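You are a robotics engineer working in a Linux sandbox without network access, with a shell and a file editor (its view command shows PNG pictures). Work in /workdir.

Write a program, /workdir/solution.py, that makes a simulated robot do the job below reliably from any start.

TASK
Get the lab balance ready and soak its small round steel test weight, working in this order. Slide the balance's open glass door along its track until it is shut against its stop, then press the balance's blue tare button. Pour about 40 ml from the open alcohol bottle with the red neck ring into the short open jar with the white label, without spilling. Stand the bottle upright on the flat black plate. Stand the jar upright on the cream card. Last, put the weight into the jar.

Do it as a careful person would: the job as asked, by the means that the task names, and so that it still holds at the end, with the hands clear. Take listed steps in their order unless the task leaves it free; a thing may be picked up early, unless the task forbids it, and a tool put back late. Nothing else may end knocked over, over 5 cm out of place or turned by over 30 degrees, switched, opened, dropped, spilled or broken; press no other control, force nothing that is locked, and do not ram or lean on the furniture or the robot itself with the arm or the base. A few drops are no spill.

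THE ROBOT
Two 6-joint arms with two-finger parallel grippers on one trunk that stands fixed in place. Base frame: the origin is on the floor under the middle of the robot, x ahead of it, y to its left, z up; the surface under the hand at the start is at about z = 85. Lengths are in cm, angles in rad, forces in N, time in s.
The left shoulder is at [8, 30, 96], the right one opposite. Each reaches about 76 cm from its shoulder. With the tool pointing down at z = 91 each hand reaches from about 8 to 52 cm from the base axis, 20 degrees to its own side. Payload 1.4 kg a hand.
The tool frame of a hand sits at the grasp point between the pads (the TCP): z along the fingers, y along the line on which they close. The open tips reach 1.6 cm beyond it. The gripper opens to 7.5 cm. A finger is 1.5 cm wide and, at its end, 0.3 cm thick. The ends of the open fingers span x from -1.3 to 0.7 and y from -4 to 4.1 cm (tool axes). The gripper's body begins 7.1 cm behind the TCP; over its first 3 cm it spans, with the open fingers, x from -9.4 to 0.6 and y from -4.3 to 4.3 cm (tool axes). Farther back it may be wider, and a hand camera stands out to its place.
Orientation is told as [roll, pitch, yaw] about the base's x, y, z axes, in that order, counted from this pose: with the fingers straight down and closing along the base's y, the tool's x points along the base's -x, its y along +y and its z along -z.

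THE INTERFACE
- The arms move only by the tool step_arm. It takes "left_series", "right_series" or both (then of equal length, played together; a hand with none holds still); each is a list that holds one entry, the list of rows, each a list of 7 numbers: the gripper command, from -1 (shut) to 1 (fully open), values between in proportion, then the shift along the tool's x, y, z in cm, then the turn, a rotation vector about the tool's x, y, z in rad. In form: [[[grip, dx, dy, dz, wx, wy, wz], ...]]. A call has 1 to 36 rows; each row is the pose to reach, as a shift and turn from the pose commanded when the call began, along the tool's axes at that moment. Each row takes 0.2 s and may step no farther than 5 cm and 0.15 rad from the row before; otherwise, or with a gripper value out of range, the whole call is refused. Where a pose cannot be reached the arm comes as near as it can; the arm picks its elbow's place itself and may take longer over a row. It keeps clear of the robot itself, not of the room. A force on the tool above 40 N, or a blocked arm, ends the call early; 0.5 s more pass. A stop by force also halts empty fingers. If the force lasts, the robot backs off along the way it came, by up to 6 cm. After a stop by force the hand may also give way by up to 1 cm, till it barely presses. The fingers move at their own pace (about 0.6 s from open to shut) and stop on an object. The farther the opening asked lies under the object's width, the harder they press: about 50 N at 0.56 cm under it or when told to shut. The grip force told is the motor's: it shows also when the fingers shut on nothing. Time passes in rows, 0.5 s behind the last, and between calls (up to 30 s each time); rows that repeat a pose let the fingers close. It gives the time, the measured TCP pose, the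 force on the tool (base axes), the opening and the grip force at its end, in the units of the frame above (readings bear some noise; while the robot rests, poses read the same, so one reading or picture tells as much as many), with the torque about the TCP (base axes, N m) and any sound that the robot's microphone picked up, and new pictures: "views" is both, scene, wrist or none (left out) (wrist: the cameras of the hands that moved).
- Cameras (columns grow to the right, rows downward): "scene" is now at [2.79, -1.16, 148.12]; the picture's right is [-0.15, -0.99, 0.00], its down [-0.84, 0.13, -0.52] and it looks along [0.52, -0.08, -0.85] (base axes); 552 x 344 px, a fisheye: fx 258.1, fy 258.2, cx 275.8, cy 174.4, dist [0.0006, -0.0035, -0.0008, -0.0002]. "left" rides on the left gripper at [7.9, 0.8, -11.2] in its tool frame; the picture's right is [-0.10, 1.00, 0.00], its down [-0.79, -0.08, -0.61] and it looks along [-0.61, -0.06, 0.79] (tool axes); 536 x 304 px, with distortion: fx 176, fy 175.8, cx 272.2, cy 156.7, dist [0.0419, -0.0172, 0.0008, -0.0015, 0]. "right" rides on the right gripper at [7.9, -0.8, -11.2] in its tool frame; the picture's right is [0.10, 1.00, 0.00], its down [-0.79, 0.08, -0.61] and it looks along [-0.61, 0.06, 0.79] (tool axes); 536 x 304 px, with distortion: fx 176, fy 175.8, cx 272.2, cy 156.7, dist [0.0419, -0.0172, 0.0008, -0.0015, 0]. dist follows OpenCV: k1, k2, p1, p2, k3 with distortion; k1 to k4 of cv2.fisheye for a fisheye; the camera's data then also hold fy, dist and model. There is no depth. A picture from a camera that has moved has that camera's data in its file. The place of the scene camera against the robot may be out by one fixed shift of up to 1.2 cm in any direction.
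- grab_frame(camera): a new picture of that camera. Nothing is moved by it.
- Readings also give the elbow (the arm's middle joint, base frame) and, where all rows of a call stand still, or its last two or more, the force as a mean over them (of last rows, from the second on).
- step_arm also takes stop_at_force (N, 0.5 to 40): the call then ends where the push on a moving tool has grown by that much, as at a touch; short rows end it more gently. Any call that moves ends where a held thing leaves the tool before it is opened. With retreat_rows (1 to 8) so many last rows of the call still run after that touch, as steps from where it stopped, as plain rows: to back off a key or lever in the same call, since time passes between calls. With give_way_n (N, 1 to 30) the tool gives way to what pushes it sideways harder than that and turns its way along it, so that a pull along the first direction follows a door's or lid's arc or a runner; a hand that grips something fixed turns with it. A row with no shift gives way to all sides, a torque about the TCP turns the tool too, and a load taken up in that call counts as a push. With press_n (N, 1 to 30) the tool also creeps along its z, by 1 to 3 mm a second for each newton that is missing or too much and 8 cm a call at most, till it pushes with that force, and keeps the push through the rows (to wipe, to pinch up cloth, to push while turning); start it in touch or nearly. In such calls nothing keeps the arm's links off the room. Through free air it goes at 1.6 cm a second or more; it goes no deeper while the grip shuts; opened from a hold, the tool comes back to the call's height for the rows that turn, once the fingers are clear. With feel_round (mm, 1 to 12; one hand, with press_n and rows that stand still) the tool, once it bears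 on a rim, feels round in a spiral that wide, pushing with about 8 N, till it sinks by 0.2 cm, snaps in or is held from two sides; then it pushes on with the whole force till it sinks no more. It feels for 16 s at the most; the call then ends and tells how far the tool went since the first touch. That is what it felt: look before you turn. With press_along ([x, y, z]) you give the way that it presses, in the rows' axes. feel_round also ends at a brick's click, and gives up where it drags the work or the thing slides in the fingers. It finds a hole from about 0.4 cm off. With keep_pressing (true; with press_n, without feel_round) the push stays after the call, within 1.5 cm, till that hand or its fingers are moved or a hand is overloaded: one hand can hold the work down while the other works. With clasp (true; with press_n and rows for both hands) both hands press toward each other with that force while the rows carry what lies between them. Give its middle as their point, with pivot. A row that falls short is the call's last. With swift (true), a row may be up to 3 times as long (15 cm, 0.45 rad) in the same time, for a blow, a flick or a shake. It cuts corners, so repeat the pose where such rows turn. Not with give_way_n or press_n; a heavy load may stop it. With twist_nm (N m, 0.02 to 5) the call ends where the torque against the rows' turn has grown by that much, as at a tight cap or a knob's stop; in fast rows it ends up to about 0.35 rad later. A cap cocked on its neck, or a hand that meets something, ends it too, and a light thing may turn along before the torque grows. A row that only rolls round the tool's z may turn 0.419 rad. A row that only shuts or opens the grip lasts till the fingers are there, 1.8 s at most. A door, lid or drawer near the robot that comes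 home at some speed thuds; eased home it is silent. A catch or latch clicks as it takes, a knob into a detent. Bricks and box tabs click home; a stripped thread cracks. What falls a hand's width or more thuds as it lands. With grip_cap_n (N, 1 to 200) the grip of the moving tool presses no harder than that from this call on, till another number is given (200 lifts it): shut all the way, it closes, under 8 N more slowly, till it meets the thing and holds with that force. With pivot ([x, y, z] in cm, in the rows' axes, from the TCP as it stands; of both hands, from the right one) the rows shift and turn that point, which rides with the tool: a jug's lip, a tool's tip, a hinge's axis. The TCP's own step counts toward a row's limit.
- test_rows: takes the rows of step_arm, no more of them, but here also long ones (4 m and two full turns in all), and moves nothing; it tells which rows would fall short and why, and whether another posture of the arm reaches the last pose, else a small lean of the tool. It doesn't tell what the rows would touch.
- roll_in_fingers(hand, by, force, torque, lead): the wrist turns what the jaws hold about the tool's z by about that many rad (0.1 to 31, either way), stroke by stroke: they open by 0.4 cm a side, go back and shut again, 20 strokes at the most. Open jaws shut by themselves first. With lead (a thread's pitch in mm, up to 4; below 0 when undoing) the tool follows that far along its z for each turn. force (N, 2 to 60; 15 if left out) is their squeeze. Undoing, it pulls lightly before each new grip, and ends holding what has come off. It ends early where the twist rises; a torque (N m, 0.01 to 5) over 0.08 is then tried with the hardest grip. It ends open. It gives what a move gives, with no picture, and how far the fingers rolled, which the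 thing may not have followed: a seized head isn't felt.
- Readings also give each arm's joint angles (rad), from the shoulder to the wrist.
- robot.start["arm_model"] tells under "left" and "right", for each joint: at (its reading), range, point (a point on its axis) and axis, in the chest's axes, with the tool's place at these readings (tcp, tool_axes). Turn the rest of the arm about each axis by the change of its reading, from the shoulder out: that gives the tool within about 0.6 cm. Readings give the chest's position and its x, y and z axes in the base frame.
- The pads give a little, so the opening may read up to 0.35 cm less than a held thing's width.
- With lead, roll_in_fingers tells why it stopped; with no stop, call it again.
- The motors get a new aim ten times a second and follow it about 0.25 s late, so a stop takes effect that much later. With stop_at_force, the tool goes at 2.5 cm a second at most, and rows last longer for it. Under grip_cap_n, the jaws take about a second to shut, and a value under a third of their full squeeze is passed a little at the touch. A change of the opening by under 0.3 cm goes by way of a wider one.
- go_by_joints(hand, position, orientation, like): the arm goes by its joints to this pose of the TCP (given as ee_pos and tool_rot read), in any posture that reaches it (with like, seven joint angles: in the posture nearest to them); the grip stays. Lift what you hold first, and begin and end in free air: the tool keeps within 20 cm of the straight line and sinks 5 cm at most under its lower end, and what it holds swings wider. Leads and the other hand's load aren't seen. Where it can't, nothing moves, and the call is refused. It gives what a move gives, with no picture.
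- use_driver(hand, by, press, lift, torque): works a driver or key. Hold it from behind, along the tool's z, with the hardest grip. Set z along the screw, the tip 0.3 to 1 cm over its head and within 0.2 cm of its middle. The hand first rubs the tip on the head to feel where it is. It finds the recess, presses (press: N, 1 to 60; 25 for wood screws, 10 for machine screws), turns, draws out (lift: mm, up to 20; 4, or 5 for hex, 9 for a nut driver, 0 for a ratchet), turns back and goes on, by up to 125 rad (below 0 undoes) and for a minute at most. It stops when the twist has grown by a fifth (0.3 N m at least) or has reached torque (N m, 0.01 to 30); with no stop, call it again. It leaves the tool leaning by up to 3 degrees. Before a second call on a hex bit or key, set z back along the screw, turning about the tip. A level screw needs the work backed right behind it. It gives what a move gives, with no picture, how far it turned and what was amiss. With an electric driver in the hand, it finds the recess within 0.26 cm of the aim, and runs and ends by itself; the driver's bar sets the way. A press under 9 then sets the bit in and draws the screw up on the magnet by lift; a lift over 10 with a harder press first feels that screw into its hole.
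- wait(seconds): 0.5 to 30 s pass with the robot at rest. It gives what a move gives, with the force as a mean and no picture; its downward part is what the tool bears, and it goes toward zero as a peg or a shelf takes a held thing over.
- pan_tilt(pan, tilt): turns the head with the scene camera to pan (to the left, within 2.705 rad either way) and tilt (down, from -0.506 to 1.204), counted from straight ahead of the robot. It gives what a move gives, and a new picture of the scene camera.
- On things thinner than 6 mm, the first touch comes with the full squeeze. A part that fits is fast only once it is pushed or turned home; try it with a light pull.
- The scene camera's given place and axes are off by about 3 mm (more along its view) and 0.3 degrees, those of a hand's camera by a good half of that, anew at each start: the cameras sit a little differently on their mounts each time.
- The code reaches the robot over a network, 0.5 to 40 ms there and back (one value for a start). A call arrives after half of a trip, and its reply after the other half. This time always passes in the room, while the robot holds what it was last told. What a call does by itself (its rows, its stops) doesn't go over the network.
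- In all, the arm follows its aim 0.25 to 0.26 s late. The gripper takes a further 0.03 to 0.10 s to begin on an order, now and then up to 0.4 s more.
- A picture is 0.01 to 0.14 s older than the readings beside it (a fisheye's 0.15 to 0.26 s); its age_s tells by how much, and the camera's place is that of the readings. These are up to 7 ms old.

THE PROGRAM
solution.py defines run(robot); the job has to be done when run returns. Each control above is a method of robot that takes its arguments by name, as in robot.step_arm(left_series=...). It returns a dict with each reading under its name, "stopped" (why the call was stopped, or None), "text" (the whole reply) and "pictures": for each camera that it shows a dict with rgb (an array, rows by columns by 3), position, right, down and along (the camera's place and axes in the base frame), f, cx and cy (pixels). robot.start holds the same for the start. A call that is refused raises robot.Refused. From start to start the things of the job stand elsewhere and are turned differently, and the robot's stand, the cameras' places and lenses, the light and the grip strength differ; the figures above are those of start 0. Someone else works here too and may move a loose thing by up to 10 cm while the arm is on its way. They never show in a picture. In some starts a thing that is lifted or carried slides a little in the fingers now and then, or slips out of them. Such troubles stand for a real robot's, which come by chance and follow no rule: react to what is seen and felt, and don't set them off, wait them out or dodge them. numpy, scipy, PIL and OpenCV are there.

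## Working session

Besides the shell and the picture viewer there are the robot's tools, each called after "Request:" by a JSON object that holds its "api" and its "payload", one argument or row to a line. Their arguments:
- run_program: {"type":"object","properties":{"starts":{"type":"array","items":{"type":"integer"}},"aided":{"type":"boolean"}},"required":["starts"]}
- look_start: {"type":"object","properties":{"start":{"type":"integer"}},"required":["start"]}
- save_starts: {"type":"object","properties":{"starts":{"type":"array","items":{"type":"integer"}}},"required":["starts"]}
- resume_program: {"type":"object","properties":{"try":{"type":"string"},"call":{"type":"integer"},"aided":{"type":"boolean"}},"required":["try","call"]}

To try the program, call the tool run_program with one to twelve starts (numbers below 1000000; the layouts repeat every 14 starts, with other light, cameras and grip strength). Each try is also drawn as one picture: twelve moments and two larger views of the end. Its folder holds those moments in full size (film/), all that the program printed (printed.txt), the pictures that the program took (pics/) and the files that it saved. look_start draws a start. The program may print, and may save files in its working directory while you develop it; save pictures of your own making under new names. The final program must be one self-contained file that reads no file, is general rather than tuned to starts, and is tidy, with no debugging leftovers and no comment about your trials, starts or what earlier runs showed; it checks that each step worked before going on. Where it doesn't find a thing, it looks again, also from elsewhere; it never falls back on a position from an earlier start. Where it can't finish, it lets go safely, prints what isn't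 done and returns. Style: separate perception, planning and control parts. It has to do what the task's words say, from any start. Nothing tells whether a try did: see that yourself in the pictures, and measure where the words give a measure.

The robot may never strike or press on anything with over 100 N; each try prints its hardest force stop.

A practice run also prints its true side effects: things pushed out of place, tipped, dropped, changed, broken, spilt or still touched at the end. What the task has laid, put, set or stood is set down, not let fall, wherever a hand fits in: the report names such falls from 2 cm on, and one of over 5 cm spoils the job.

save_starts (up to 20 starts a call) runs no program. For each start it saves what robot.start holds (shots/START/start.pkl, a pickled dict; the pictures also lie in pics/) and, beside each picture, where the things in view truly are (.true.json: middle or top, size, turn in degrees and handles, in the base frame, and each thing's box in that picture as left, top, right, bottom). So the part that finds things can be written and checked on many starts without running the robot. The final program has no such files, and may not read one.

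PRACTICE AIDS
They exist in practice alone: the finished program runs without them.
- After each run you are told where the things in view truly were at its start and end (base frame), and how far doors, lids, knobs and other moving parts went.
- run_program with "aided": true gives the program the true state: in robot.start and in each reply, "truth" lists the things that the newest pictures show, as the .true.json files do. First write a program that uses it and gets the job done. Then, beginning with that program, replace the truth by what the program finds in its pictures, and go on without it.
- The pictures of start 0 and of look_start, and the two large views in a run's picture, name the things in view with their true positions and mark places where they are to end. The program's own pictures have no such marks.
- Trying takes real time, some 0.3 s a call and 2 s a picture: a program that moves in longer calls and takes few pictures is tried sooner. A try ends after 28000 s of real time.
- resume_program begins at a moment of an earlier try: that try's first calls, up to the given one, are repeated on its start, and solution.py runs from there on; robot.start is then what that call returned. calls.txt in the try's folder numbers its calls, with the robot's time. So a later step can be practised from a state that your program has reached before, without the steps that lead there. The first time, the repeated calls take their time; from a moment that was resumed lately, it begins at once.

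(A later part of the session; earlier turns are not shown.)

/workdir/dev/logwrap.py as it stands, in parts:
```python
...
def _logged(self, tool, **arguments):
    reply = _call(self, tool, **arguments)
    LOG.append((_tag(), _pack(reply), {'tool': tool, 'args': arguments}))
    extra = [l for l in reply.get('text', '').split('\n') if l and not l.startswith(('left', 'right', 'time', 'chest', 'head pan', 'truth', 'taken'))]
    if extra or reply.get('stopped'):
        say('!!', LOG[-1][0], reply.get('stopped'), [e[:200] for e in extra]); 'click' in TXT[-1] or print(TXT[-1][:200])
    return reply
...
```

Request:
{"api": "run_program", "payload": {
  "starts": [1,2,4,8,12,13],
  "aided": true
}}

```text
start 1: the program ran to its end; ended at 405 s after 292 calls; force stops 0; side effects: tip jar was dropped, not set down; picture: runs/011_start1/film.png
truly, at the start (base frame, cm): lab balance side door middle [75.1, -4.1, 104.2], slid to 10.8 (shut 0.0, open 10.8); alcohol bottle middle [66.4, -15.8, 91.4], turned 99.0 degrees; nozzle tip jar middle [58.0, 14.0, 89.4], turned -90.0 degrees; black shim plate middle [51.9, -16.8, 85.1], turned -112.0 degrees; lot card middle [48.7, 9.3, 85.0], turned -80.0 degrees; test weight middle [50.7, 29.8, 86.8], turned -45.0 degrees; lab beaker middle [61.0, -30.0, 89.7], turned -90.0 degrees; nozzle tip middle [55.0, -48.0, 86.5], turned -90.0 degrees; nozzle tip middle [55.0, -51.0, 86.5], turned -90.0 degrees; sponge middle [66.0, -46.0, 86.6]; curing box cord middle [75.8, 39.4, 85.8]; pre-inked stamp middle [55.0, 65.0, 88.7], turned -90.0 degrees; curing box plug middle [80.8, 35.0, 90.2], turned -90.0 degrees; lid middle [80.0, -30.0, 85.8], turned -90.0 degrees; balance pan middle [78.6, 10.2, 94.3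], turned -150.0 degrees
truly, at the end (base frame, cm): lab balance side door middle [69.7, 5.2, 104.2], slid to 0.0 (shut 0.0, open 10.8); lab balance tare button middle [67.4, 17.6, 91.1], slid to -0.0 (shut 0.0, open 0.2); alcohol bottle middle [52.5, -16.6, 91.7], turned 94.0 degrees; nozzle tip jar middle [48.7, 10.6, 89.4], turned -97.0 degrees; black shim plate middle [51.9, -16.8, 85.1], turned -112.0 degrees; lot card middle [48.5, 9.4, 85.0], turned -80.0 degrees; test weight middle [48.2, 10.8, 87.2], turned -69.0 degrees; nozzle tip middle [55.0, -51.0, 86.5], turned -90.0 degrees; nozzle tip middle [55.0, -48.0, 86.5], turned -90.0 degrees; nozzle tip middle [55.0, -45.0, 86.5], turned -90.0 degrees; nozzle tip middle [55.0, -42.0, 86.5], turned -90.0 degrees; pre-inked stamp middle [55.0, 65.0, 88.7], turned -90.0 degrees
truly, parts that move: lab balance side door slides from 0 (shut) to 108 (open) mm: 108 at the start, -0 to 108 on the way, 0 at the end; white print button slides from 0 (shut) to 4 (open) mm: -0 at the start, -0 to -0 on the way, -0 at the end; printer power switch turns from 0 (shut) to 90 (open) degrees: 90 at the start, 90 to 90 on the way, 90 at the end; lab balance tare button slides from 0 (shut) to 2 (open) mm: -0 at the start, -0 to 2 on the way, -0 at the end; purple start button slides from 0 (shut) to 4 (open) mm: -0 at the start, -0 to -0 on the way, -0 at the end; curing box drawer slides from 0 (shut) to 160 (open) mm: 0 at the start, 0 to 0 on the way, 0 at the end
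ed in row 4 (right hand): the arm was blo
231 !! stand:2029/set_down:1859/align None ['stops so far: 1']
232 !! stand:2029/set_down:1859/align None ['stops so far: 1']
233 !! stand:2029/set_down:1859/align None ['stops so far: 1']
235 !! stand:2029/set_down:1859/align None ['stops so far: 1']
236 !! stand:2029/set_down:1859/align stopped in row 4 (right hand): the arm was blocked; the commanded pose is now the measured one ['stops so far: 2', 'stopped in row 4 (right hand): the arm was blo
237 !! stand:2029/set_down:1859/align None ['stops so far: 2']
238 !! stand:2029/set_down:1859/align None ['stops so far: 2']
240 !! stand:2029/set_down:1861 None ['stops so far: 2']
242 !! stand:2029/set_down:1861 None ['stops so far: 2']
244 !! stand:2029/set_down:1861 None ['stops so far: 2']
246 !! stand:2029/set_down:1866 None ['stops so far: 2']
247 !! stand:2029/set_down:1867 None ['stops so far: 2']
248 !! stand:2029/set_down:1868 None ['stops so far: 2']
251 !! soak/holding/ready/withdraw/travel None ['stops so far: 2']
252 !! soak/holding None ['stops so far: 2']
253 !! soak/holding/travel None ['stops so far: 2']
255 !! soak/holding/travel None ['stops so far: 2']
257 !! soak/holding/travel None ['stops so far: 2']
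259 !! soak/holding/_grip:1840/align None ['stops so far: 2']
260 !! soak/holding/_grip:1840/align None ['stops so far: 2']
262 !! soak/holding/_grip:1840/align None ['stops so far: 2']
264 !! soak/holding/_grip:1841 None ['stops so far: 2']
265 !! soak/holding/_grip:1845 None ['stops so far: 2']
267 !! soak/_dip:2054/travel None ['stops so far: 2']
269 !! soak/_dip:2054/travel None ['stops so far: 2']
271 !! soak/_dip:2056/travel None ['stops so far: 2']
272 !! soak/_dip:2058/align None ['stops so far: 2']
273 !! soak/_dip:2058/align None ['stops so far: 2']
275 !! soak/_dip:2058/align None ['stops so far: 2']
276 !! soak/_dip:2058/align None ['stops so far: 2']
278 !! soak/_dip:2058/align None ['stops so far: 2']
279 !! soak/_dip:2058/align None ['stops so far: 2']
281 !! soak/_dip:2058/align None ['stops so far: 2']
282 !! soak/_dip:2058/align None ['stops so far: 2']
283 !! soak/_dip:2058/align None ['stops so far: 2']
285 !! soak/_dip:2058/align None ['stops so far: 2']
287 !! soak/_dip:2058/align None ['stops so far: 2']
289 !! soak/_dip:2061 None ['stops so far: 2']
290 !! soak/_dip:2062 None ['stops so far: 2']
291 !! soak/_dip:2063 None ['stops so far: 2']
292 !! stand_down/withdraw/travel None ['stops so far: 2']
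calls 292 pics 98 cpu 107

start 2: the program ran to its end; ended at 322 s after 204 calls; force stops 0; side effects: none; picture: runs/011_start2/film.png
truly, at the start (base frame, cm): lab balance side door middle [75.1, -9.1, 104.2], slid to 10.8 (shut 0.0, open 10.8); lab balance tare button middle [67.4, 12.6, 91.1], slid to -0.0 (shut 0.0, open 0.2); alcohol bottle middle [66.1, -24.0, 91.4], turned -95.0 degrees; nozzle tip jar middle [51.5, 14.0, 89.4], turned -101.0 degrees; black shim plate middle [56.1, -25.7, 85.1], turned -171.0 degrees; lot card middle [50.4, -4.1, 85.0], turned 5.0 degrees; test weight middle [53.5, 26.1, 86.8], turned -176.0 degrees; lab beaker middle [61.0, -35.0, 89.7], turned -90.0 degrees; nozzle tip middle [55.0, -50.0, 86.5], turned -90.0 degrees; nozzle tip middle [55.0, -53.0, 86.5], turned -90.0 degrees; nozzle tip middle [55.0, -56.0, 86.5], turned -90.0 degrees; sponge middle [66.0, -51.0, 86.6]; pre-inked stamp middle [55.0, 60.0, 88.7], turned -90.0 degrees; curing box cord middle [75.8, 34.4, 85.8]; curing box plug middle [80.8, 30.0, 90.2], turned -90.0 degrees; lid middle [80.0, -35.0, 85.8], turned -90.0 degrees
truly, at the end (base frame, cm): lab balance side door middle [69.7, 0.2, 104.2], slid to 0.0 (shut 0.0, open 10.8); lab balance tare button middle [67.4, 12.6, 91.1], slid to -0.0 (shut 0.0, open 0.2); alcohol bottle middle [56.5, -25.7, 91.7], turned -79.0 degrees; nozzle tip jar middle [50.4, -4.2, 89.4], turned -115.0 degrees; black shim plate middle [56.1, -25.7, 85.1], turned -171.0 degrees; lot card middle [50.4, -4.1, 85.0], turned 5.0 degrees; test weight middle [50.7, -4.4, 87.2], turned 150.0 degrees; nozzle tip middle [55.0, -50.0, 86.5], turned -90.0 degrees; nozzle tip middle [55.0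, -53.0, 86.5], turned -90.0 degrees; pre-inked stamp middle [55.0, 60.0, 88.7], turned -90.0 degrees; nozzle tip middle [55.0, -47.0, 86.5], turned -90.0 degrees
truly, parts that move: lab balance side door slides from 0 (shut) to 108 (open) mm: 108 at the start, -0 to 108 on the way, 0 at the end; lab balance tare button slides from 0 (shut) to 2 (open) mm: -0 at the start, -0 to -0 on the way, -0 at the end; white print button slides from 0 (shut) to 4 (open) mm: -0 at the start, -0 to -0 on the way, -0 at the end; printer power switch turns from 0 (shut) to 90 (open) degrees: 90 at the start, 90 to 90 on the way, 90 at the end; purple start button slides from 0 (shut) to 4 (open) mm: -0 at the start, -0 to -0 on the way, -0 at the end; curing box drawer slides from 0 (shut) to 160 (open) mm: 0 at the start, 0 to 0 on the way, 0 at the end; curing time dial turns from 0 (shut) to 180 (open) degrees: 0 at the start, 0 to 0 on the way, 0 at the end
101   POUR True 1.61 28.68 -26.32 2.8 tilt 81.66
calls 204 pics 76 cpu 87

start 4: the program ran to its end; ended at 167 s after 96 calls; force stops 0; side effects: none; picture: runs/011_start4/film.png
truly, at the start (base frame, cm): lab balance side door middle [75.1, 5.9, 104.2], slid to 10.8 (shut 0.0, open 10.8); alcohol bottle middle [63.8, -10.8, 91.4], turned -30.0 degrees; nozzle tip jar middle [50.5, 32.3, 89.4], turned -52.0 degrees; black shim plate middle [56.5, -4.2, 85.1], turned -155.0 degrees; lot card middle [50.4, 7.2, 85.0], turned 175.0 degrees; nozzle tip middle [55.0, -32.0, 86.5], turned -90.0 degrees; nozzle tip middle [55.0, -35.0, 86.5], turned -90.0 degrees; nozzle tip middle [55.0, -38.0, 86.5], turned -90.0 degrees; nozzle tip middle [55.0, -41.0, 86.5], turned -90.0 degrees; lab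 beaker middle [61.0, -20.0, 89.7], turned -90.0 degrees; sponge middle [66.0, -36.0, 86.6]; lid middle [80.0, -20.0, 85.8], turned -90.0 degrees; degreaser spray bottle middle [82.0, -42.0, 96.2], turned 110.0 degrees
truly, at the end (base frame, cm): lab balance side door middle [69.7, 15.2, 104.2], slid to -0.0 (shut 0.0, open 10.8); lab balance tare button middle [67.4, 27.6, 91.1], slid to -0.0 (shut 0.0, open 0.2); alcohol bottle middle [63.8, -10.8, 91.4], turned -30.0 degrees; nozzle tip jar middle [50.5, 32.3, 89.4], turned -52.0 degrees; black shim plate middle [56.5, -4.2, 85.1], turned -155.0 degrees; lot card middle [50.4, 7.2, 85.0], turned 175.0 degrees; test weight middle [47.0, 41.3, 86.8], turned -88.0 degrees; nozzle tip middle [55.0, -41.0, 86.5], turned -90.0 degrees; nozzle tip middle [55.0, -38.0, 86.5], turned -90.0 degrees; nozzle tip middle [55.0, -35.0, 86.5], turned -90.0 degrees
truly, parts that move: lab balance side door slides from 0 (shut) to 108 (open) mm: 108 at the start, -0 to 108 on the way, -0 at the end; lab balance tare button slides from 0 (shut) to 2 (open) mm: -0 at the start, -0 to -0 on the way, -0 at the end; white print button slides from 0 (shut) to 4 (open) mm: -0 at the start, -0 to -0 on the way, -0 at the end; printer power switch turns from 0 (shut) to 90 (open) degrees: 90 at the start, 90 to 90 on the way, 90 at the end
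 40   door False
 58   door False
 73   door False
 95   door False
Stopped, as the door does not stay shut. Not done: shut the door; tare the balance; pour the alcohol; stand the bottle on the plate; stand the jar on the card; put the weight into the jar.
calls 96 pics 30 cpu 31

start 8: the program ran to its end; ended at 369 s after 243 calls; force stops 0; side effects: none; picture: runs/011_start8/film.png
truly, at the start (base frame, cm): lab balance side door middle [75.1, 0.9, 104.2], slid to 10.8 (shut 0.0, open 10.8); alcohol bottle middle [65.8, -11.1, 91.4], turned -122.0 degrees; nozzle tip jar middle [53.9, 18.6, 89.4], turned -47.0 degrees; black shim plate middle [50.7, -13.8, 85.1], turned -32.0 degrees; lot card middle [50.1, 7.3, 85.0], turned -157.0 degrees; lab beaker middle [61.0, -25.0, 89.7], turned -90.0 degrees; nozzle tip middle [55.0, -46.0, 86.5], turned -90.0 degrees; sponge middle [66.0, -41.0, 86.6]; curing box cord middle [75.8, 44.4, 85.8]; lid middle [80.0, -25.0, 85.8], turned -90.0 degrees; curing box plug middle [80.8, 40.0, 90.2], turned -90.0 degrees; balance pan middle [78.6, 15.2, 94.3], turned -150.0 degrees; pre-inked stamp middle [55.0, 70.0, 88.7], turned -90.0 degrees; lab balance middle [77.3, 17.5, 100.5], turned -150.0 degrees
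truly, at the end (base frame, cm): lab balance side door middle [69.7, 10.2, 104.2], slid to 0.0 (shut 0.0, open 10.8); lab balance tare button middle [67.4, 22.6, 91.1], slid to -0.0 (shut 0.0, open 0.2); alcohol bottle middle [50.7, -13.9, 91.7], turned -132.0 degrees; nozzle tip jar middle [49.9, 7.0, 89.4], turned -58.0 degrees; black shim plate middle [50.7, -13.8, 85.1], turned -32.0 degrees; lot card middle [50.1, 7.3, 85.0], turned -157.0 degrees; test weight middle [49.7, 7.1, 87.2], turned -106.0 degrees; nozzle tip middle [55.0, -46.0, 86.5], turned -90.0 degrees; nozzle tip middle [55.0, -43.0, 86.5], turned -90.0 degrees; nozzle tip middle [55.0, -40.0, 86.5], turned -90.0 degrees; nozzle tip middle [55.0, -37.0, 86.5], turned -90.0 degrees; pre-inked stamp middle [55.0, 70.0, 88.7], turned -90.0 degrees
truly, parts that move: lab balance side door slides from 0 (shut) to 108 (open) mm: 108 at the start, -0 to 108 on the way, 0 at the end; white print button slides from 0 (shut) to 4 (open) mm: -0 at the start, -0 to -0 on the way, -0 at the end; printer power switch turns from 0 (shut) to 90 (open) degrees: 90 at the start, 90 to 90 on the way, 90 at the end; lab balance tare button slides from 0 (shut) to 2 (open) mm: -0 at the start, -0 to 2 on the way, -0 at the end; purple start button slides from 0 (shut) to 4 (open) mm: -0 at the start, -0 to -0 on the way, -0 at the end; curing box drawer slides from 0 (shut) to 160 (open) mm: 0 at the start, 0 to 0 on the way, 0 at the end
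 32 !! shut_door/_push_door:1924 None ['heard: thud']
 80   find bottle right True [ 67.6  -10.95  85.  ] [ 65.88 -11.14  85.  ] 0.0 [0.79 0.94]
127   POUR True 2.0 -12.98 -57.98 2.8 tilt 81.66
calls 243 pics 88 cpu 102

start 12: the program ran to its end; ended at 144 s after 81 calls; force stops 0; side effects: none; picture: runs/011_start12/film.png
truly, at the start (base frame, cm): lab balance side door middle [80.1, -9.1, 104.2], slid to 10.8 (shut 0.0, open 10.8); lab balance tare button middle [72.4, 12.6, 91.1], slid to -0.0 (shut 0.0, open 0.2); alcohol bottle middle [71.2, -21.9, 91.4], turned 10.0 degrees; nozzle tip jar middle [55.4, 14.3, 89.4], turned -89.0 degrees; black shim plate middle [57.9, -22.6, 85.1], turned 172.0 degrees; lot card middle [58.4, -2.8, 85.0], turned -107.0 degrees; test weight middle [61.5, 26.0, 86.8], turned 177.0 degrees; lab beaker middle [66.0, -35.0, 89.7], turned -90.0 degrees; nozzle tip middle [60.0, -50.0, 86.5], turned -90.0 degrees; nozzle tip middle [60.0, -53.0, 86.5], turned -90.0 degrees; nozzle tip middle [60.0, -56.0, 86.5], turned -90.0 degrees; pre-inked stamp middle [60.0, 60.0, 88.7], turned -90.0 degrees; sponge middle [71.0, -51.0, 86.6]; curing box cord middle [80.8, 34.4, 85.8]
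truly, at the end (base frame, cm): lab balance side door middle [74.7, 0.2, 104.2], slid to 0.0 (shut 0.0, open 10.8); lab balance tare button middle [72.4, 12.6, 91.1], slid to -0.0 (shut 0.0, open 0.2); alcohol bottle middle [71.2, -21.9, 91.4], turned 10.0 degrees; nozzle tip jar middle [55.4, 14.3, 89.4], turned -89.0 degrees; black shim plate middle [57.9, -22.6, 85.1], turned 172.0 degrees; lot card middle [58.4, -2.8, 85.0], turned -107.0 degrees; test weight middle [61.5, 26.0, 86.8], turned 177.0 degrees; nozzle tip middle [60.0, -50.0, 86.5], turned -90.0 degrees; nozzle tip middle [60.0, -53.0, 86.5], turned -90.0 degrees; nozzle tip middle [60.0, -47.0, 86.5], turned -90.0 degrees
truly, parts that move: lab balance side door slides from 0 (shut) to 108 (open) mm: 108 at the start, -0 to 108 on the way, 0 at the end; lab balance tare button slides from 0 (shut) to 2 (open) mm: -0 at the start, -0 to -0 on the way, -0 at the end; printer power switch turns from 0 (shut) to 90 (open) degrees: 90 at the start, 90 to 90 on the way, 90 at the end; white print button slides from 0 (shut) to 4 (open) mm: -0 at the start, -0 to -0 on the way, -0 at the end
 24 !! shut_door/_push_door:1924 None ['heard: thud']
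 29   door False
 44   door False
 64   door False
 80   door False
Stopped, as the door does not stay shut. Not done: shut the door; tare the balance; pour the alcohol; stand the bottle on the plate; stand the jar on the card; put the weight into the jar.
calls 81 pics 26 cpu 30

start 13: the program ran to its end; ended at 379 s after 259 calls; force stops 0; side effects: none; picture: runs/011_start13/film.png
truly, at the start (base frame, cm): lab balance side door middle [57.3, -56.0, 104.2], slid to 10.8 (shut 0.0, open 10.8); alcohol bottle middle [43.6, -53.7, 91.4], turned -134.0 degrees; nozzle tip jar middle [53.8, -30.8, 89.4], turned 108.0 degrees; black shim plate middle [32.3, -49.3, 85.1], turned 0.0 degrees; lot card middle [40.2, -39.8, 85.0], turned 173.0 degrees; test weight middle [63.4, -10.3, 86.8], turned -179.0 degrees; balance pan middle [69.8, -48.3, 94.3], turned 165.0 degrees; lab beaker middle [29.0, -64.3, 89.7], turned -135.0 degrees; lab balance middle [70.5, -45.8, 100.5], turned 165.0 degrees
truly, at the end (base frame, cm): lab balance side door middle [60.1, -45.6, 104.2], slid to 0.0 (shut 0.0, open 10.8); lab balance tare button middle [67.2, -35.2, 91.1], slid to -0.0 (shut 0.0, open 0.2); alcohol bottle middle [33.0, -49.7, 91.7], turned -155.0 degrees; nozzle tip jar middle [39.9, -39.4, 89.4], turned 88.0 degrees; black shim plate middle [32.3, -49.3, 85.1], turned 0.0 degrees; lot card middle [40.2, -39.8, 85.0], turned 173.0 degrees; test weight middle [39.8, -39.8, 87.2], turned 147.0 degrees; lab beaker middle [29.0, -64.3, 89.7], turned -135.0 degrees; nozzle tip middle [16.3, -68.6, 86.5], turned -135.0 degrees; nozzle tip middle [14.1, -70.7, 86.5], turned -135.0 degrees; nozzle tip middle [12.0, -72.8, 86.5],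 turned -135.0 degrees; nozzle tip middle [9.9, -75.0, 86.5], turned -135.0 degrees; sponge middle [21.2, -79.2, 86.6]; lid middle [42.4, -77.8, 85.8], turned -135.0 degrees
truly, parts that move: lab balance side door slides from 0 (shut) to 108 (open) mm: 108 at the start, -0 to 108 on the way, 0 at the end; white print button slides from 0 (shut) to 4 (open) mm: -0 at the start, -0 to -0 on the way, -0 at the end; printer power switch turns from 0 (shut) to 90 (open) degrees: 90 at the start, 90 to 90 on the way, 90 at the end; lab balance tare button slides from 0 (shut) to 2 (open) mm: -0 at the start, -0 to 2 on the way, -0 at the end; curing box drawer slides from 0 (shut) to 160 (open) mm: 0 at the start, 0 to 0 on the way, 0 at the end
 27 !! shut_door/_push_door:1924 None ['heard: thud']
 32   door False
 47   door False
128   POUR True 2.25 -0.82 44.18 2.3 tilt 82.25
calls 259 pics 91 cpu 99
```

```bash
cd /workdir; sed -i "s/'head pan', 'truth', 'taken'/'head pan', 'truth', 'taken', 'stops so far'/" dev/logwrap.py; cat > dev/lg.sh <<'EOF'
#!/bin/bash
# lg.sh RUN from to [width]
awk -v a=$2 -v b=$3 '$1>=a && $1<=b' /workdir/runs/$1*/log.txt | sed 's/holding\///; s/confirm/c/; s/align/a/; s/shut_door\///; s/tare\///' | grep -v "stops so far: [0-9]*'\]" | cut -c1-${4:-200}
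EOF
chmod +x dev/lg.sh; dev/lg.sh 011_start1/ 195 250 | head -40; echo; dev/lg.sh 011_start2 38 58; echo; dev/lg.sh 011_start4 7 58 150
```

```text
 39 _press_button:1955/a L fin+96 bal+77 but+94 kno+65 | d 0.28 0.2 |  button -0.0
 39   a True [-0.02 -0.04 -0.23] [ 0.05  0.21 -0.04]
 44 _press_button:1957/a L bal+78 but?95 kno+76 | d 0.10 0.0 |  button -0.0
 48 _press_button:1957/a L bal+69 but+96 kno+71 | d 0.21 0.0 |  button -0.0
 49 !! _press_button:1957/a None ['heard: click']
 52 _press_button:1957/a L bal+80 but+93 kno+72 | d 0.13 0.1 |  button -0.0
 52   a False [0.43 0.12 0.86] [-0.06 -1.54  0.17]
 53   press True
 54 pour/c S car+83 jar+74 wei+81 pla+87 bot+66 bal+93 bea+73 but+93 kno+74 | car[ 0.3 -0.1] pla[ 0.4 -0.2] bot[ 0.3 -0.1] jar[ 0.5 -0.1] wei[ 0.4 -0.1]
 54   TAKE bottle right 3.68 head -10.49 lean 68.0
 58 pour/travel/c R fin+95 pla+94 bot+74 bal+89 bea+61 | d 0.15 0.2 | pla[ 0.4 -0.1] bot[ 0.3 -0.1]

  8 ready L fin+97 wei+73 jar+64 car+85 pla+65 bal?45 bot+58 bea+52 but!57 | d 0.12 4.6 | car[-0.2  0.1] pla[-0.1  0.1] bot[-0.4  0.2] jar[ 0.1 -0. ] 
 10 ready L fin+83 jar+43 car+95 pla+66 bal+48 bot+60 bea+52 but!44 kno+91 | d 0.12 0.4 | car[-0.2 -0. ] pla[-0.1 -0.1] bot[-0.4  0. ] jar[ 0.1 -0.1] 
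 14 _push_door:1915/a L fin+91 bal+49 kno+68 | d 0.44 0.5 |  gap 11.61 10.8
 14   a True [-0.22 -0.13  0.38] [ 0.48 -0.18 -0.08]
 16 _push_door:1916/a L fin+90 bal+54 kno+55 | d 0.18 0.1 |  gap 11.65 10.8
 16   a True [ 0.01 -0.03  0.12] [ 0.24 -0.05 -0.2 ]
 21 _push_door:1918/a L bal+51 kno+72 | d 0.10 0.1 |  gap 11.72 10.8
 25 _push_door:1918/a L bal+57 kno+67 | d 0.13 0.1 |  gap 11.71 10.8
 29 _push_door:1918/a L bal+50 kno+73 | d 0.07 0.0 |  gap 11.71 10.8
 29   a True [ 0.1   0.02 -0.07] [-0.03  0.05  0.08]
 31 _push_door:1923 L bal?26 | d 0.01 0.1 |  gap 2.91 2.85
 37 _push_door:1932 L fin+81 bal?44 kno!49 | d 0.01 0.1 |  gap 0.00 0.71
 38 _push_door:1932 S car+86 pla+80 bot+69 bal+51 bea+65 but!41 | car[-0.2 -0. ] pla[-0.1 -0.1] bot[-0.5 -0. ] gap 0.00 0.71
 40 _push_door:1936 S car+86 pla+78 jar+69 wei+82 bot+64 bal+49 bea+69 but!38 kno+78 | car[-0.2 -0. ] pla[-0.1 -0.1] bot[-0.4 -0. ] jar[ 0.1 -0.1] wei
 40   door False
 40   DOOR left 4.5 0.0 78.0
 43 _push_door:1915/a L fin+78 bal!37 kno+65 | d 0.14 0.1 |  gap 1.77 0.71
 46 _push_door:1915/a L fin+80 bal!41 kno+83 | d 0.13 0.0 |  gap 1.79 0.71
 46   a True [-0.21  0.05  0.07] [ 0.03  0.26 -0.36]
 49 _push_door:1916/a L fin+87 bal!39 kno+74 | d 0.07 0.0 |  gap 1.75 0.71
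 49   a True [ 0.13 -0.12  0.1 ] [ 0.19 -0.09 -0.16]
 52 _push_door:1918/a L bal!28 kno+91 | d 0.09 0.0 |  gap 1.71 0.71
 52   a True [-0.   -0.02 -0.1 ] [ 0.15 -0.05 -0.05]
 58 _push_door:1932 L fin+82 bal!40 kno+88 | d 0.16 0.1 |  gap 1.05 0.0
 58   door False
 58   DOOR left 4.5 0.0 78.0awk: fatal: cannot open file `/workdir/runs/011_start1/*/log.txt' for reading: No such file or directory
```

```bash
cd /workdir; wc -l src/*; ls runs | tail -20
```

```text
   196 src/0_base.py
    51 src/1a_camera.py
   120 src/1b_bodies.py
   168 src/1c_edges.py
    75 src/1d_belief.py
   150 src/1e_colours.py
   315 src/1f_scene.py
   170 src/2a_model.py
   264 src/2b_plan.py
   133 src/3_control.py
   451 src/4_job.py
  2093 total
008_start0
009_start1
009_start11
009_start12
009_start13
009_start2
009_start3
009_start4
009_start5
009_start6
009_start7
009_start8
009_start9
010_start0
011_start1
011_start12
011_start13
011_start2
011_start4
011_start8
```

```bash
cd /workdir; cat src/0_base.py src/1a_camera.py src/1b_bodies.py
```

```text
"""Shut the balance's door, tare it, pour alcohol into the jar, stand both away and soak the weight.

The file has four parts: perception, planning, control, and the job that ties them together.
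Lengths are in cm, angles in rad, forces in N and volumes in ml; places are in the base frame.
"""
from collections import namedtuple
from functools import partial
from itertools import product

import cv2
import numpy as np
from scipy import ndimage
from scipy.spatial import ConvexHull
from scipy.spatial.transform import Rotation

DEG = np.pi / 180
UP = np.array([0.0, 0.0, 1.0])
BENCH = 85.0
SIDES = ("left", "right")


class Failed(Exception):
    """A step could not be done."""


# ======================================================================================
# Shapes of the things
# ======================================================================================

class Round:
    """A turned shape, given by (radius, height) pairs from its foot to its top."""

    def __init__(self, *profile):
        self.profile = np.array(profile, float)
        self.radius = self.profile[:, 0].max()
        self.height = self.profile[-1, 1]

    def radius_at(self, height):
        return np.interp(height, self.profile[:, 1], self.profile[:, 0])


SHAPES = {
    "bottle": Round((2.68, 0), (3.1, 0.34), (3.1, 9.55), (2.66, 10.1), (1.67, 10.9), (1.67, 12.8)),
    "jar": Round((2.5, 0), (2.8, 0.4), (2.8, 6.55), (2.5, 7.2), (2.35, 7.7), (2.35, 8.8)),
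    "beaker": Round((3.5, 0), (3.5, 9.0), (3.8, 9.5)),
    "weight": Round((1.2, 0), (1.2, 2.43), (0.9, 2.59), (0.4, 2.6), (0.4, 3.1), (0.74, 3.23), (0.74, 3.47), (0.5, 3.6)),
}
FLATS = {"plate": (9.2, 6.2, 0.3), "card": (10.5, 7.4, 0.03)}
SUPPORTS = {"bottle": "plate", "jar": "card"}
LOADS = {"bottle": 1.5, "jar": 1.0, "weight": 1.0}
WIDTHS = {"bottle": 6.2, "jar": 5.6, "weight": 1.5}
LIP_RADIUS = 1.5
MOUTH_RADIUS = 2.15
WEIGHT_HEAD = 3.3
# The tilt at which the alcohol reaches the bottle's lip, and how much runs out with each further rad.
FIRST_DROP, POURED_PER_TILT = 76.6 * DEG, 7.8 / DEG
AMOUNT = 40.0


class Balance:
    """The balance at a place. Its own axes point to its front, out of its door, and up."""

    BUTTON = np.array([9.37, 6.02, 6.2])
    PANEL_NORMAL = np.array([0.38, 0.0, 0.925])
    KNOB_SHUT = np.array([3.0, 11.9, 19.7])
    TRACK = 10.8

    def __init__(self, x, y, yaw, gap=TRACK):
        self.origin = np.array([x, y, BENCH])
        self.yaw = yaw
        self.axes = rot(UP * yaw)
        self.gap = gap

    def place(self, local):
        return self.origin + np.asarray(local) @ self.axes.T

    def local(self, points):
        return (points - self.origin) @ self.axes

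    def knob(self, gap=None):
        return self.place(self.KNOB_SHUT - [self.gap if gap is None else gap, 0, 0])


# ======================================================================================
# Poses and paths
# ======================================================================================

Pose = namedtuple("Pose", "p R")
FINGERS_DOWN = np.diag([-1.0, 1.0, -1.0])


def norm(v):
    return np.linalg.norm(v, axis=-1)


def unit(v):
    return v / norm(v)[..., None]


def level(v):
    """The horizontal part of a vector."""
    return v * np.array([1.0, 1.0, 0.0])


def compass(heading):
    return np.array([np.cos(heading), np.sin(heading), 0.0])


def bearing(v):
    return np.arctan2(v[1], v[0])


def wrap(angle):
    return (angle + np.pi) % (2 * np.pi) - np.pi


def rot(vector):
    return Rotation.from_rotvec(vector).as_matrix()


def rotvec(matrix):
    return Rotation.from_matrix(matrix).as_rotvec()


def swing(a, b):
    """The least rotation that takes the direction a to the direction b."""
    axis = np.cross(a, b)
    return rot(axis / max(norm(axis), 1e-9) * np.arctan2(norm(axis), a @ b))


def aim(heading, lean, roll=0.0):
    """Tool axes with the fingers raised from straight down by lean, toward heading, and rolled."""
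    return rot(UP * heading) @ rot([0, -lean, 0]) @ FINGERS_DOWN @ rot(UP * roll)


def carried(pose, local):
    """Points that are given in a pose's own axes, in the base frame."""
    return pose.p + local @ pose.R.T


def within(pose, points):
    """Points of the base frame in a pose's own axes."""
    return (points - pose.p) @ pose.R


def joined(outer, inner):
    return Pose(carried(outer, inner.p), outer.R @ inner.R)


def relative(outer, pose):
    return Pose(within(outer, pose.p), outer.R.T @ pose.R)


def shifted(pose, by):
    return Pose(pose.p + by, pose.R)


def through(*poses, spacing=1.5, turn=0.08):
    """A path (a Pose of arrays) along straight lines through these poses."""
    points, axes = [poses[0].p[None]], [poses[0].R[None]]
    for a, b in zip(poses, poses[1:]):
        w = rotvec(b.R @ a.R.T)
        count = int(max(1, np.ceil(norm(b.p - a.p) / spacing), np.ceil(norm(w) / turn)))
        s = np.arange(1, count + 1)[:, None] / count
        points.append(a.p + s * (b.p - a.p))
        axes.append(rot(s * w) @ a.R)
    return Pose(np.concatenate(points), np.concatenate(axes))


def between(a, b, share):
    return Pose(a.p + share * (b.p - a.p), b.R)


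def blended(start, path):
    """A path bent so that it begins at start."""
    rest = np.linspace(1, 0, len(path.p))[:, None] ** 2
    return Pose(path.p + rest * (start.p - path.p[0]), rot(rest * rotvec(start.R @ path.R[0].T)) @ path.R)


def at(path, index):
    return Pose(path.p[index], path.R[index])


def lengths_along(path):
    return np.r_[0, np.cumsum(norm(np.diff(path.p, axis=0)))]


def circle(radius, height, count=24):
    a = np.arange(count) * 2 * np.pi / count
    return np.stack([radius * np.cos(a), radius * np.sin(a), np.full(count, height)], -1)


def lattice(xs, ys, zs):
    return np.array(list(product(xs, ys, zs)), float)




# ======================================================================================
# Perception
# ======================================================================================

class View:
    """A picture with the lens and the pose of the camera that took it."""

    def __init__(self, picture):
        self.rgb = np.ascontiguousarray(picture["rgb"])
        self.size = np.array(self.rgb.shape[1::-1])
        axes = np.array([picture["right"], picture["down"], picture["along"]], float).T
        self.pose = Pose(np.array(picture["position"], float), rot(rotvec(axes)))
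        self.focal = np.array([picture["f"], picture.get("fy", picture["f"])])
        self.centre = np.array([picture["cx"], picture["cy"]])
        self.lens = np.array(picture["dist"], float)
        self.fisheye = picture["model"] == "fisheye"

    def pixels(self, seen):
        """Where points that are given in the camera's own axes show in the picture."""
        x, y, z, k = seen[..., 0], seen[..., 1], seen[..., 2], self.lens
        if self.fisheye:
            r = np.hypot(x, y) + 1e-9
            angle = np.arctan2(r, z)
            gain = angle * np.polyval([k[3], k[2], k[1], k[0], 1], angle ** 2) / r
            return np.stack([x * gain, y * gain], -1) * self.focal + self.centre
        x, y = x / np.maximum(z, 0.01), y / np.maximum(z, 0.01)
        r2 = np.minimum(x * x + y * y, 3.6)
        gain = np.polyval([k[4], k[1], k[0], 1], r2) + 2 * np.clip(k[2] * y + k[3] * x, -0.02, 0.02)
        return np.stack([x * gain + k[3] * r2, y * gain + k[2] * r2], -1) * self.focal + self.centre

    def project(self, points):
        return self.pixels((points - self.pose.p) @ self.pose.R)

    def sights(self, pixels):
        """The directions, in the camera's own axes, in which these pixels look."""
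        flat = ((np.asarray(pixels, float) - self.centre) / self.focal).reshape(-1, 1, 2)
        if self.fisheye:
            flat = cv2.fisheye.undistortPoints(flat, np.eye(3), self.lens)
        else:
            flat = cv2.undistortPointsIter(flat, np.eye(3), self.lens, None, None, (3, 20, 1e-6))
        return unit(np.c_[flat.reshape(-1, 2), np.ones(len(flat))]).reshape(np.shape(pixels)[:-1] + (3,))

    def hit(self, pixels, height):
        """Where these pixels look at a level plane."""
        rays = self.sights(pixels) @ self.pose.R.T
        return self.pose.p + rays * ((height - self.pose.p[2]) / rays[..., 2])[..., None]

    def shows(self, pixels, margin=2):
        return ((pixels >= margin) & (pixels <= self.size - 1 - margin)).all(-1)


class Convex:
    """The convex hull of some points."""

    def __init__(self, points):
        points = np.array(points, float)
        hull = ConvexHull(points)
        self.corners, self.planes = points[hull.vertices], hull.equations
        faces, corners = np.nonzero(hull.neighbors > np.arange(len(hull.neighbors))[:, None])
        self.faces = np.stack([faces, hull.neighbors[faces, corners]], -1)
        self.edges = points[np.stack([hull.simplices[faces, (corners + k) % 3] for k in (1, 2)], -1)]

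    def outline(self, eye):
        facing = self.planes @ np.r_[eye, 1] > 0
        return self.edges[facing[self.faces].sum(1) == 1]

    def holds(self, points, grow=0.0):
        return (points @ self.planes[:, :3].T + self.planes[:, 3]).max(-1) < grow

    def covers(self, eye, points, grow=0.0, reach=1.0):
        """Whether the sights from the eye to these points, reach times as long, pass through it."""
        slopes = (points - eye) @ self.planes[:, :3].T + 1e-12
        crossings = (grow - self.planes @ np.r_[eye, 1]) / slopes
        return np.where(slopes < 0, crossings, 0).max(1) < np.where(slopes > 0, crossings, reach).min(1)


class Body:
    """How a thing looks: convex parts, rings (radius, height, half thickness), and its error in cm."""

    def __init__(self, parts, rings=(), error=0.04):
        self.parts, self.rings, self.error = [Convex(part) for part in parts], rings, error
        corners = np.vstack(parts)
        self.middle = (corners.min(0) + corners.max(0)) / 2
        self.size = norm(corners - self.middle).max()

    def outline(self, eye, count):
        """Evenly spread points on the edges that the eye sees, and the edges' directions."""
        groups = [part.outline(eye) for part in self.parts]
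        for radius, height, thickness in self.rings:
            line = circle(radius, height, 32)
            aside = unit(np.cross(np.cross(UP, line), line - eye))
            for offset in {-thickness, thickness}:
                groups.append(np.stack([line + offset * aside, np.roll(line + offset * aside, 1, 0)], 1))
        edges, owner = np.vstack(groups), np.repeat(np.arange(len(groups)), [len(group) for group in groups])
        ends = np.r_[0, np.cumsum(norm(unit(edges[:, 1] - eye) - unit(edges[:, 0] - eye)))]
        index = np.interp((np.arange(count) + 0.5) / count * ends[-1], ends, np.arange(len(ends)))
        whole = index.astype(int)
        spans = edges[whole, 1] - edges[whole, 0]
        points, shown = edges[whole, 0] + (index - whole)[:, None] * spans, np.ones(count, bool)
        for k, part in enumerate(self.parts):
            others = (owner[whole] != k) & (owner[whole] < len(self.parts))
            shown &= ~(others & part.covers(eye, points, reach=9.0))
        return points[shown], unit(spans[shown])

    def covers(self, eye, points, grow=0.0):
        return np.any([part.covers(eye, points, grow) for part in self.parts], 0)


BALL = unit(np.array([way for way in product((-1, 0, 1), repeat=3) if any(way)], float))


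def box(low, high):
    return lattice(*zip(low, high))


def turned(*profile):
    return np.vstack([circle(radius, height, 32) for radius, height in profile])


def rounded(*corners):
    """Points of a block with rounded edges, from the middles of the corners on its +y side."""
    return np.vstack([0.64 * BALL + (x, side * y, z) for (x, y, z), side in product(corners, (-1, 1))])


def flat_body(name):
    length, width, thickness = FLATS[name]
    return Body([box((-length / 2, -width / 2, 0), (length / 2, width / 2, thickness))])


def on_panel(points):
    """Points given from the tare button (down the panel, toward the door's side, out of the panel)."""
    normal = Balance.PANEL_NORMAL
    return Balance.BUTTON + points @ np.array([(normal[2], 0, -normal[0]), (0, 1, 0), normal])


def hand_body(opening):
    fingers = [finger_balls(opening, (side,))[:, :3] for side in (-1, 1)]
    return Body(fingers + [box((-9.9, -4.6, -22), (0.9, 4.6, -6.0))])


def forearm_body(links):
    return Body([np.vstack([ball + (LINK_RADIUS + 1) * BALL for ball in links[:-1]])])


def fingertips_body(opening):
    corners = [(0.65, 0.02, 1.52), (0.65, 0.24, 1.52), (-0.6, 0.02, 1.52), (-0.6, 0.12, 1.52),
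               (0.65, 0.07, -1.5), (0.65, 0.8, -1.5), (-3.07, 0.07, -1.5), (-3.07, 0.17, -1.5)]
    return Body([(np.array(corners) + (0, opening / 2, 0)) * (1, side, 1) for side in (-1, 1)])


BODIES = {
    "bottle": Body([turned(*SHAPES["bottle"].profile[:5]), turned(*SHAPES["bottle"].profile[4:])],
                   [(1.815, 11.0, 0.145)]),
    "jar": Body([turned(*SHAPES["jar"].profile[:4])], [(2.45, 7.35, 0.145), (2.81, 1.34, 0), (2.81, 6.35, 0)]),
    "beaker": Body([turned(*SHAPES["beaker"].profile)], [(3.7, 9.5, 0)], error=0.2),
    "weight": Body([turned(*SHAPES["weight"].profile[part]) for part in (slice(3), slice(3, 5), slice(4, None))]),
    "plate": flat_body("plate"),
    "card": flat_body("card"),
    "balance": Body([rounded((-16, 9.65, 1.4), (6, 9.65, 1.4), (6, 10, 7.3), (-15.8, 10, 7.3)),
                     rounded((5, 9.4, 1.4), (16.2, 9.4, 1.4), (14.75, 9.5, 3.1), (5, 9.5, 7.2)),
                     rounded((-15.85, 9.9, 8), (-11.65, 9.9, 8), (-11.65, 9.9, 30.4), (-15.85, 9.9, 30.4)),
                     box((5.6, 9.75, 8), (6.5, 10.6, 31)), box((5.6, -10.6, 8), (6.5, -9.75, 31))], error=0.15),
    "button": Body([on_panel(box((-0.67, -1.06, -0.3), (0.67, 1.06, -0.05))),
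                    on_panel(box((-1.76, -13.1, -0.26), (1.84, -3.0, -0.24)))]),
    "knob": Body([turned((0.55, -1.43), (0.67, 0.35), (0.52, 0.5))[:, (0, 2, 1)] + Balance.KNOB_SHUT]),
}
# The least share of its outline that must lie on edges for a thing to count as seen.
LEAST_QUALITY = {"balance": 0.45, "button": 0.62, "knob": 0.5, "card": 0.62, "plate": 0.6, "bottle": 0.43,
                 "jar": 0.42, "beaker": 0.42, "weight": 0.56, "fingers": 0.7}
```

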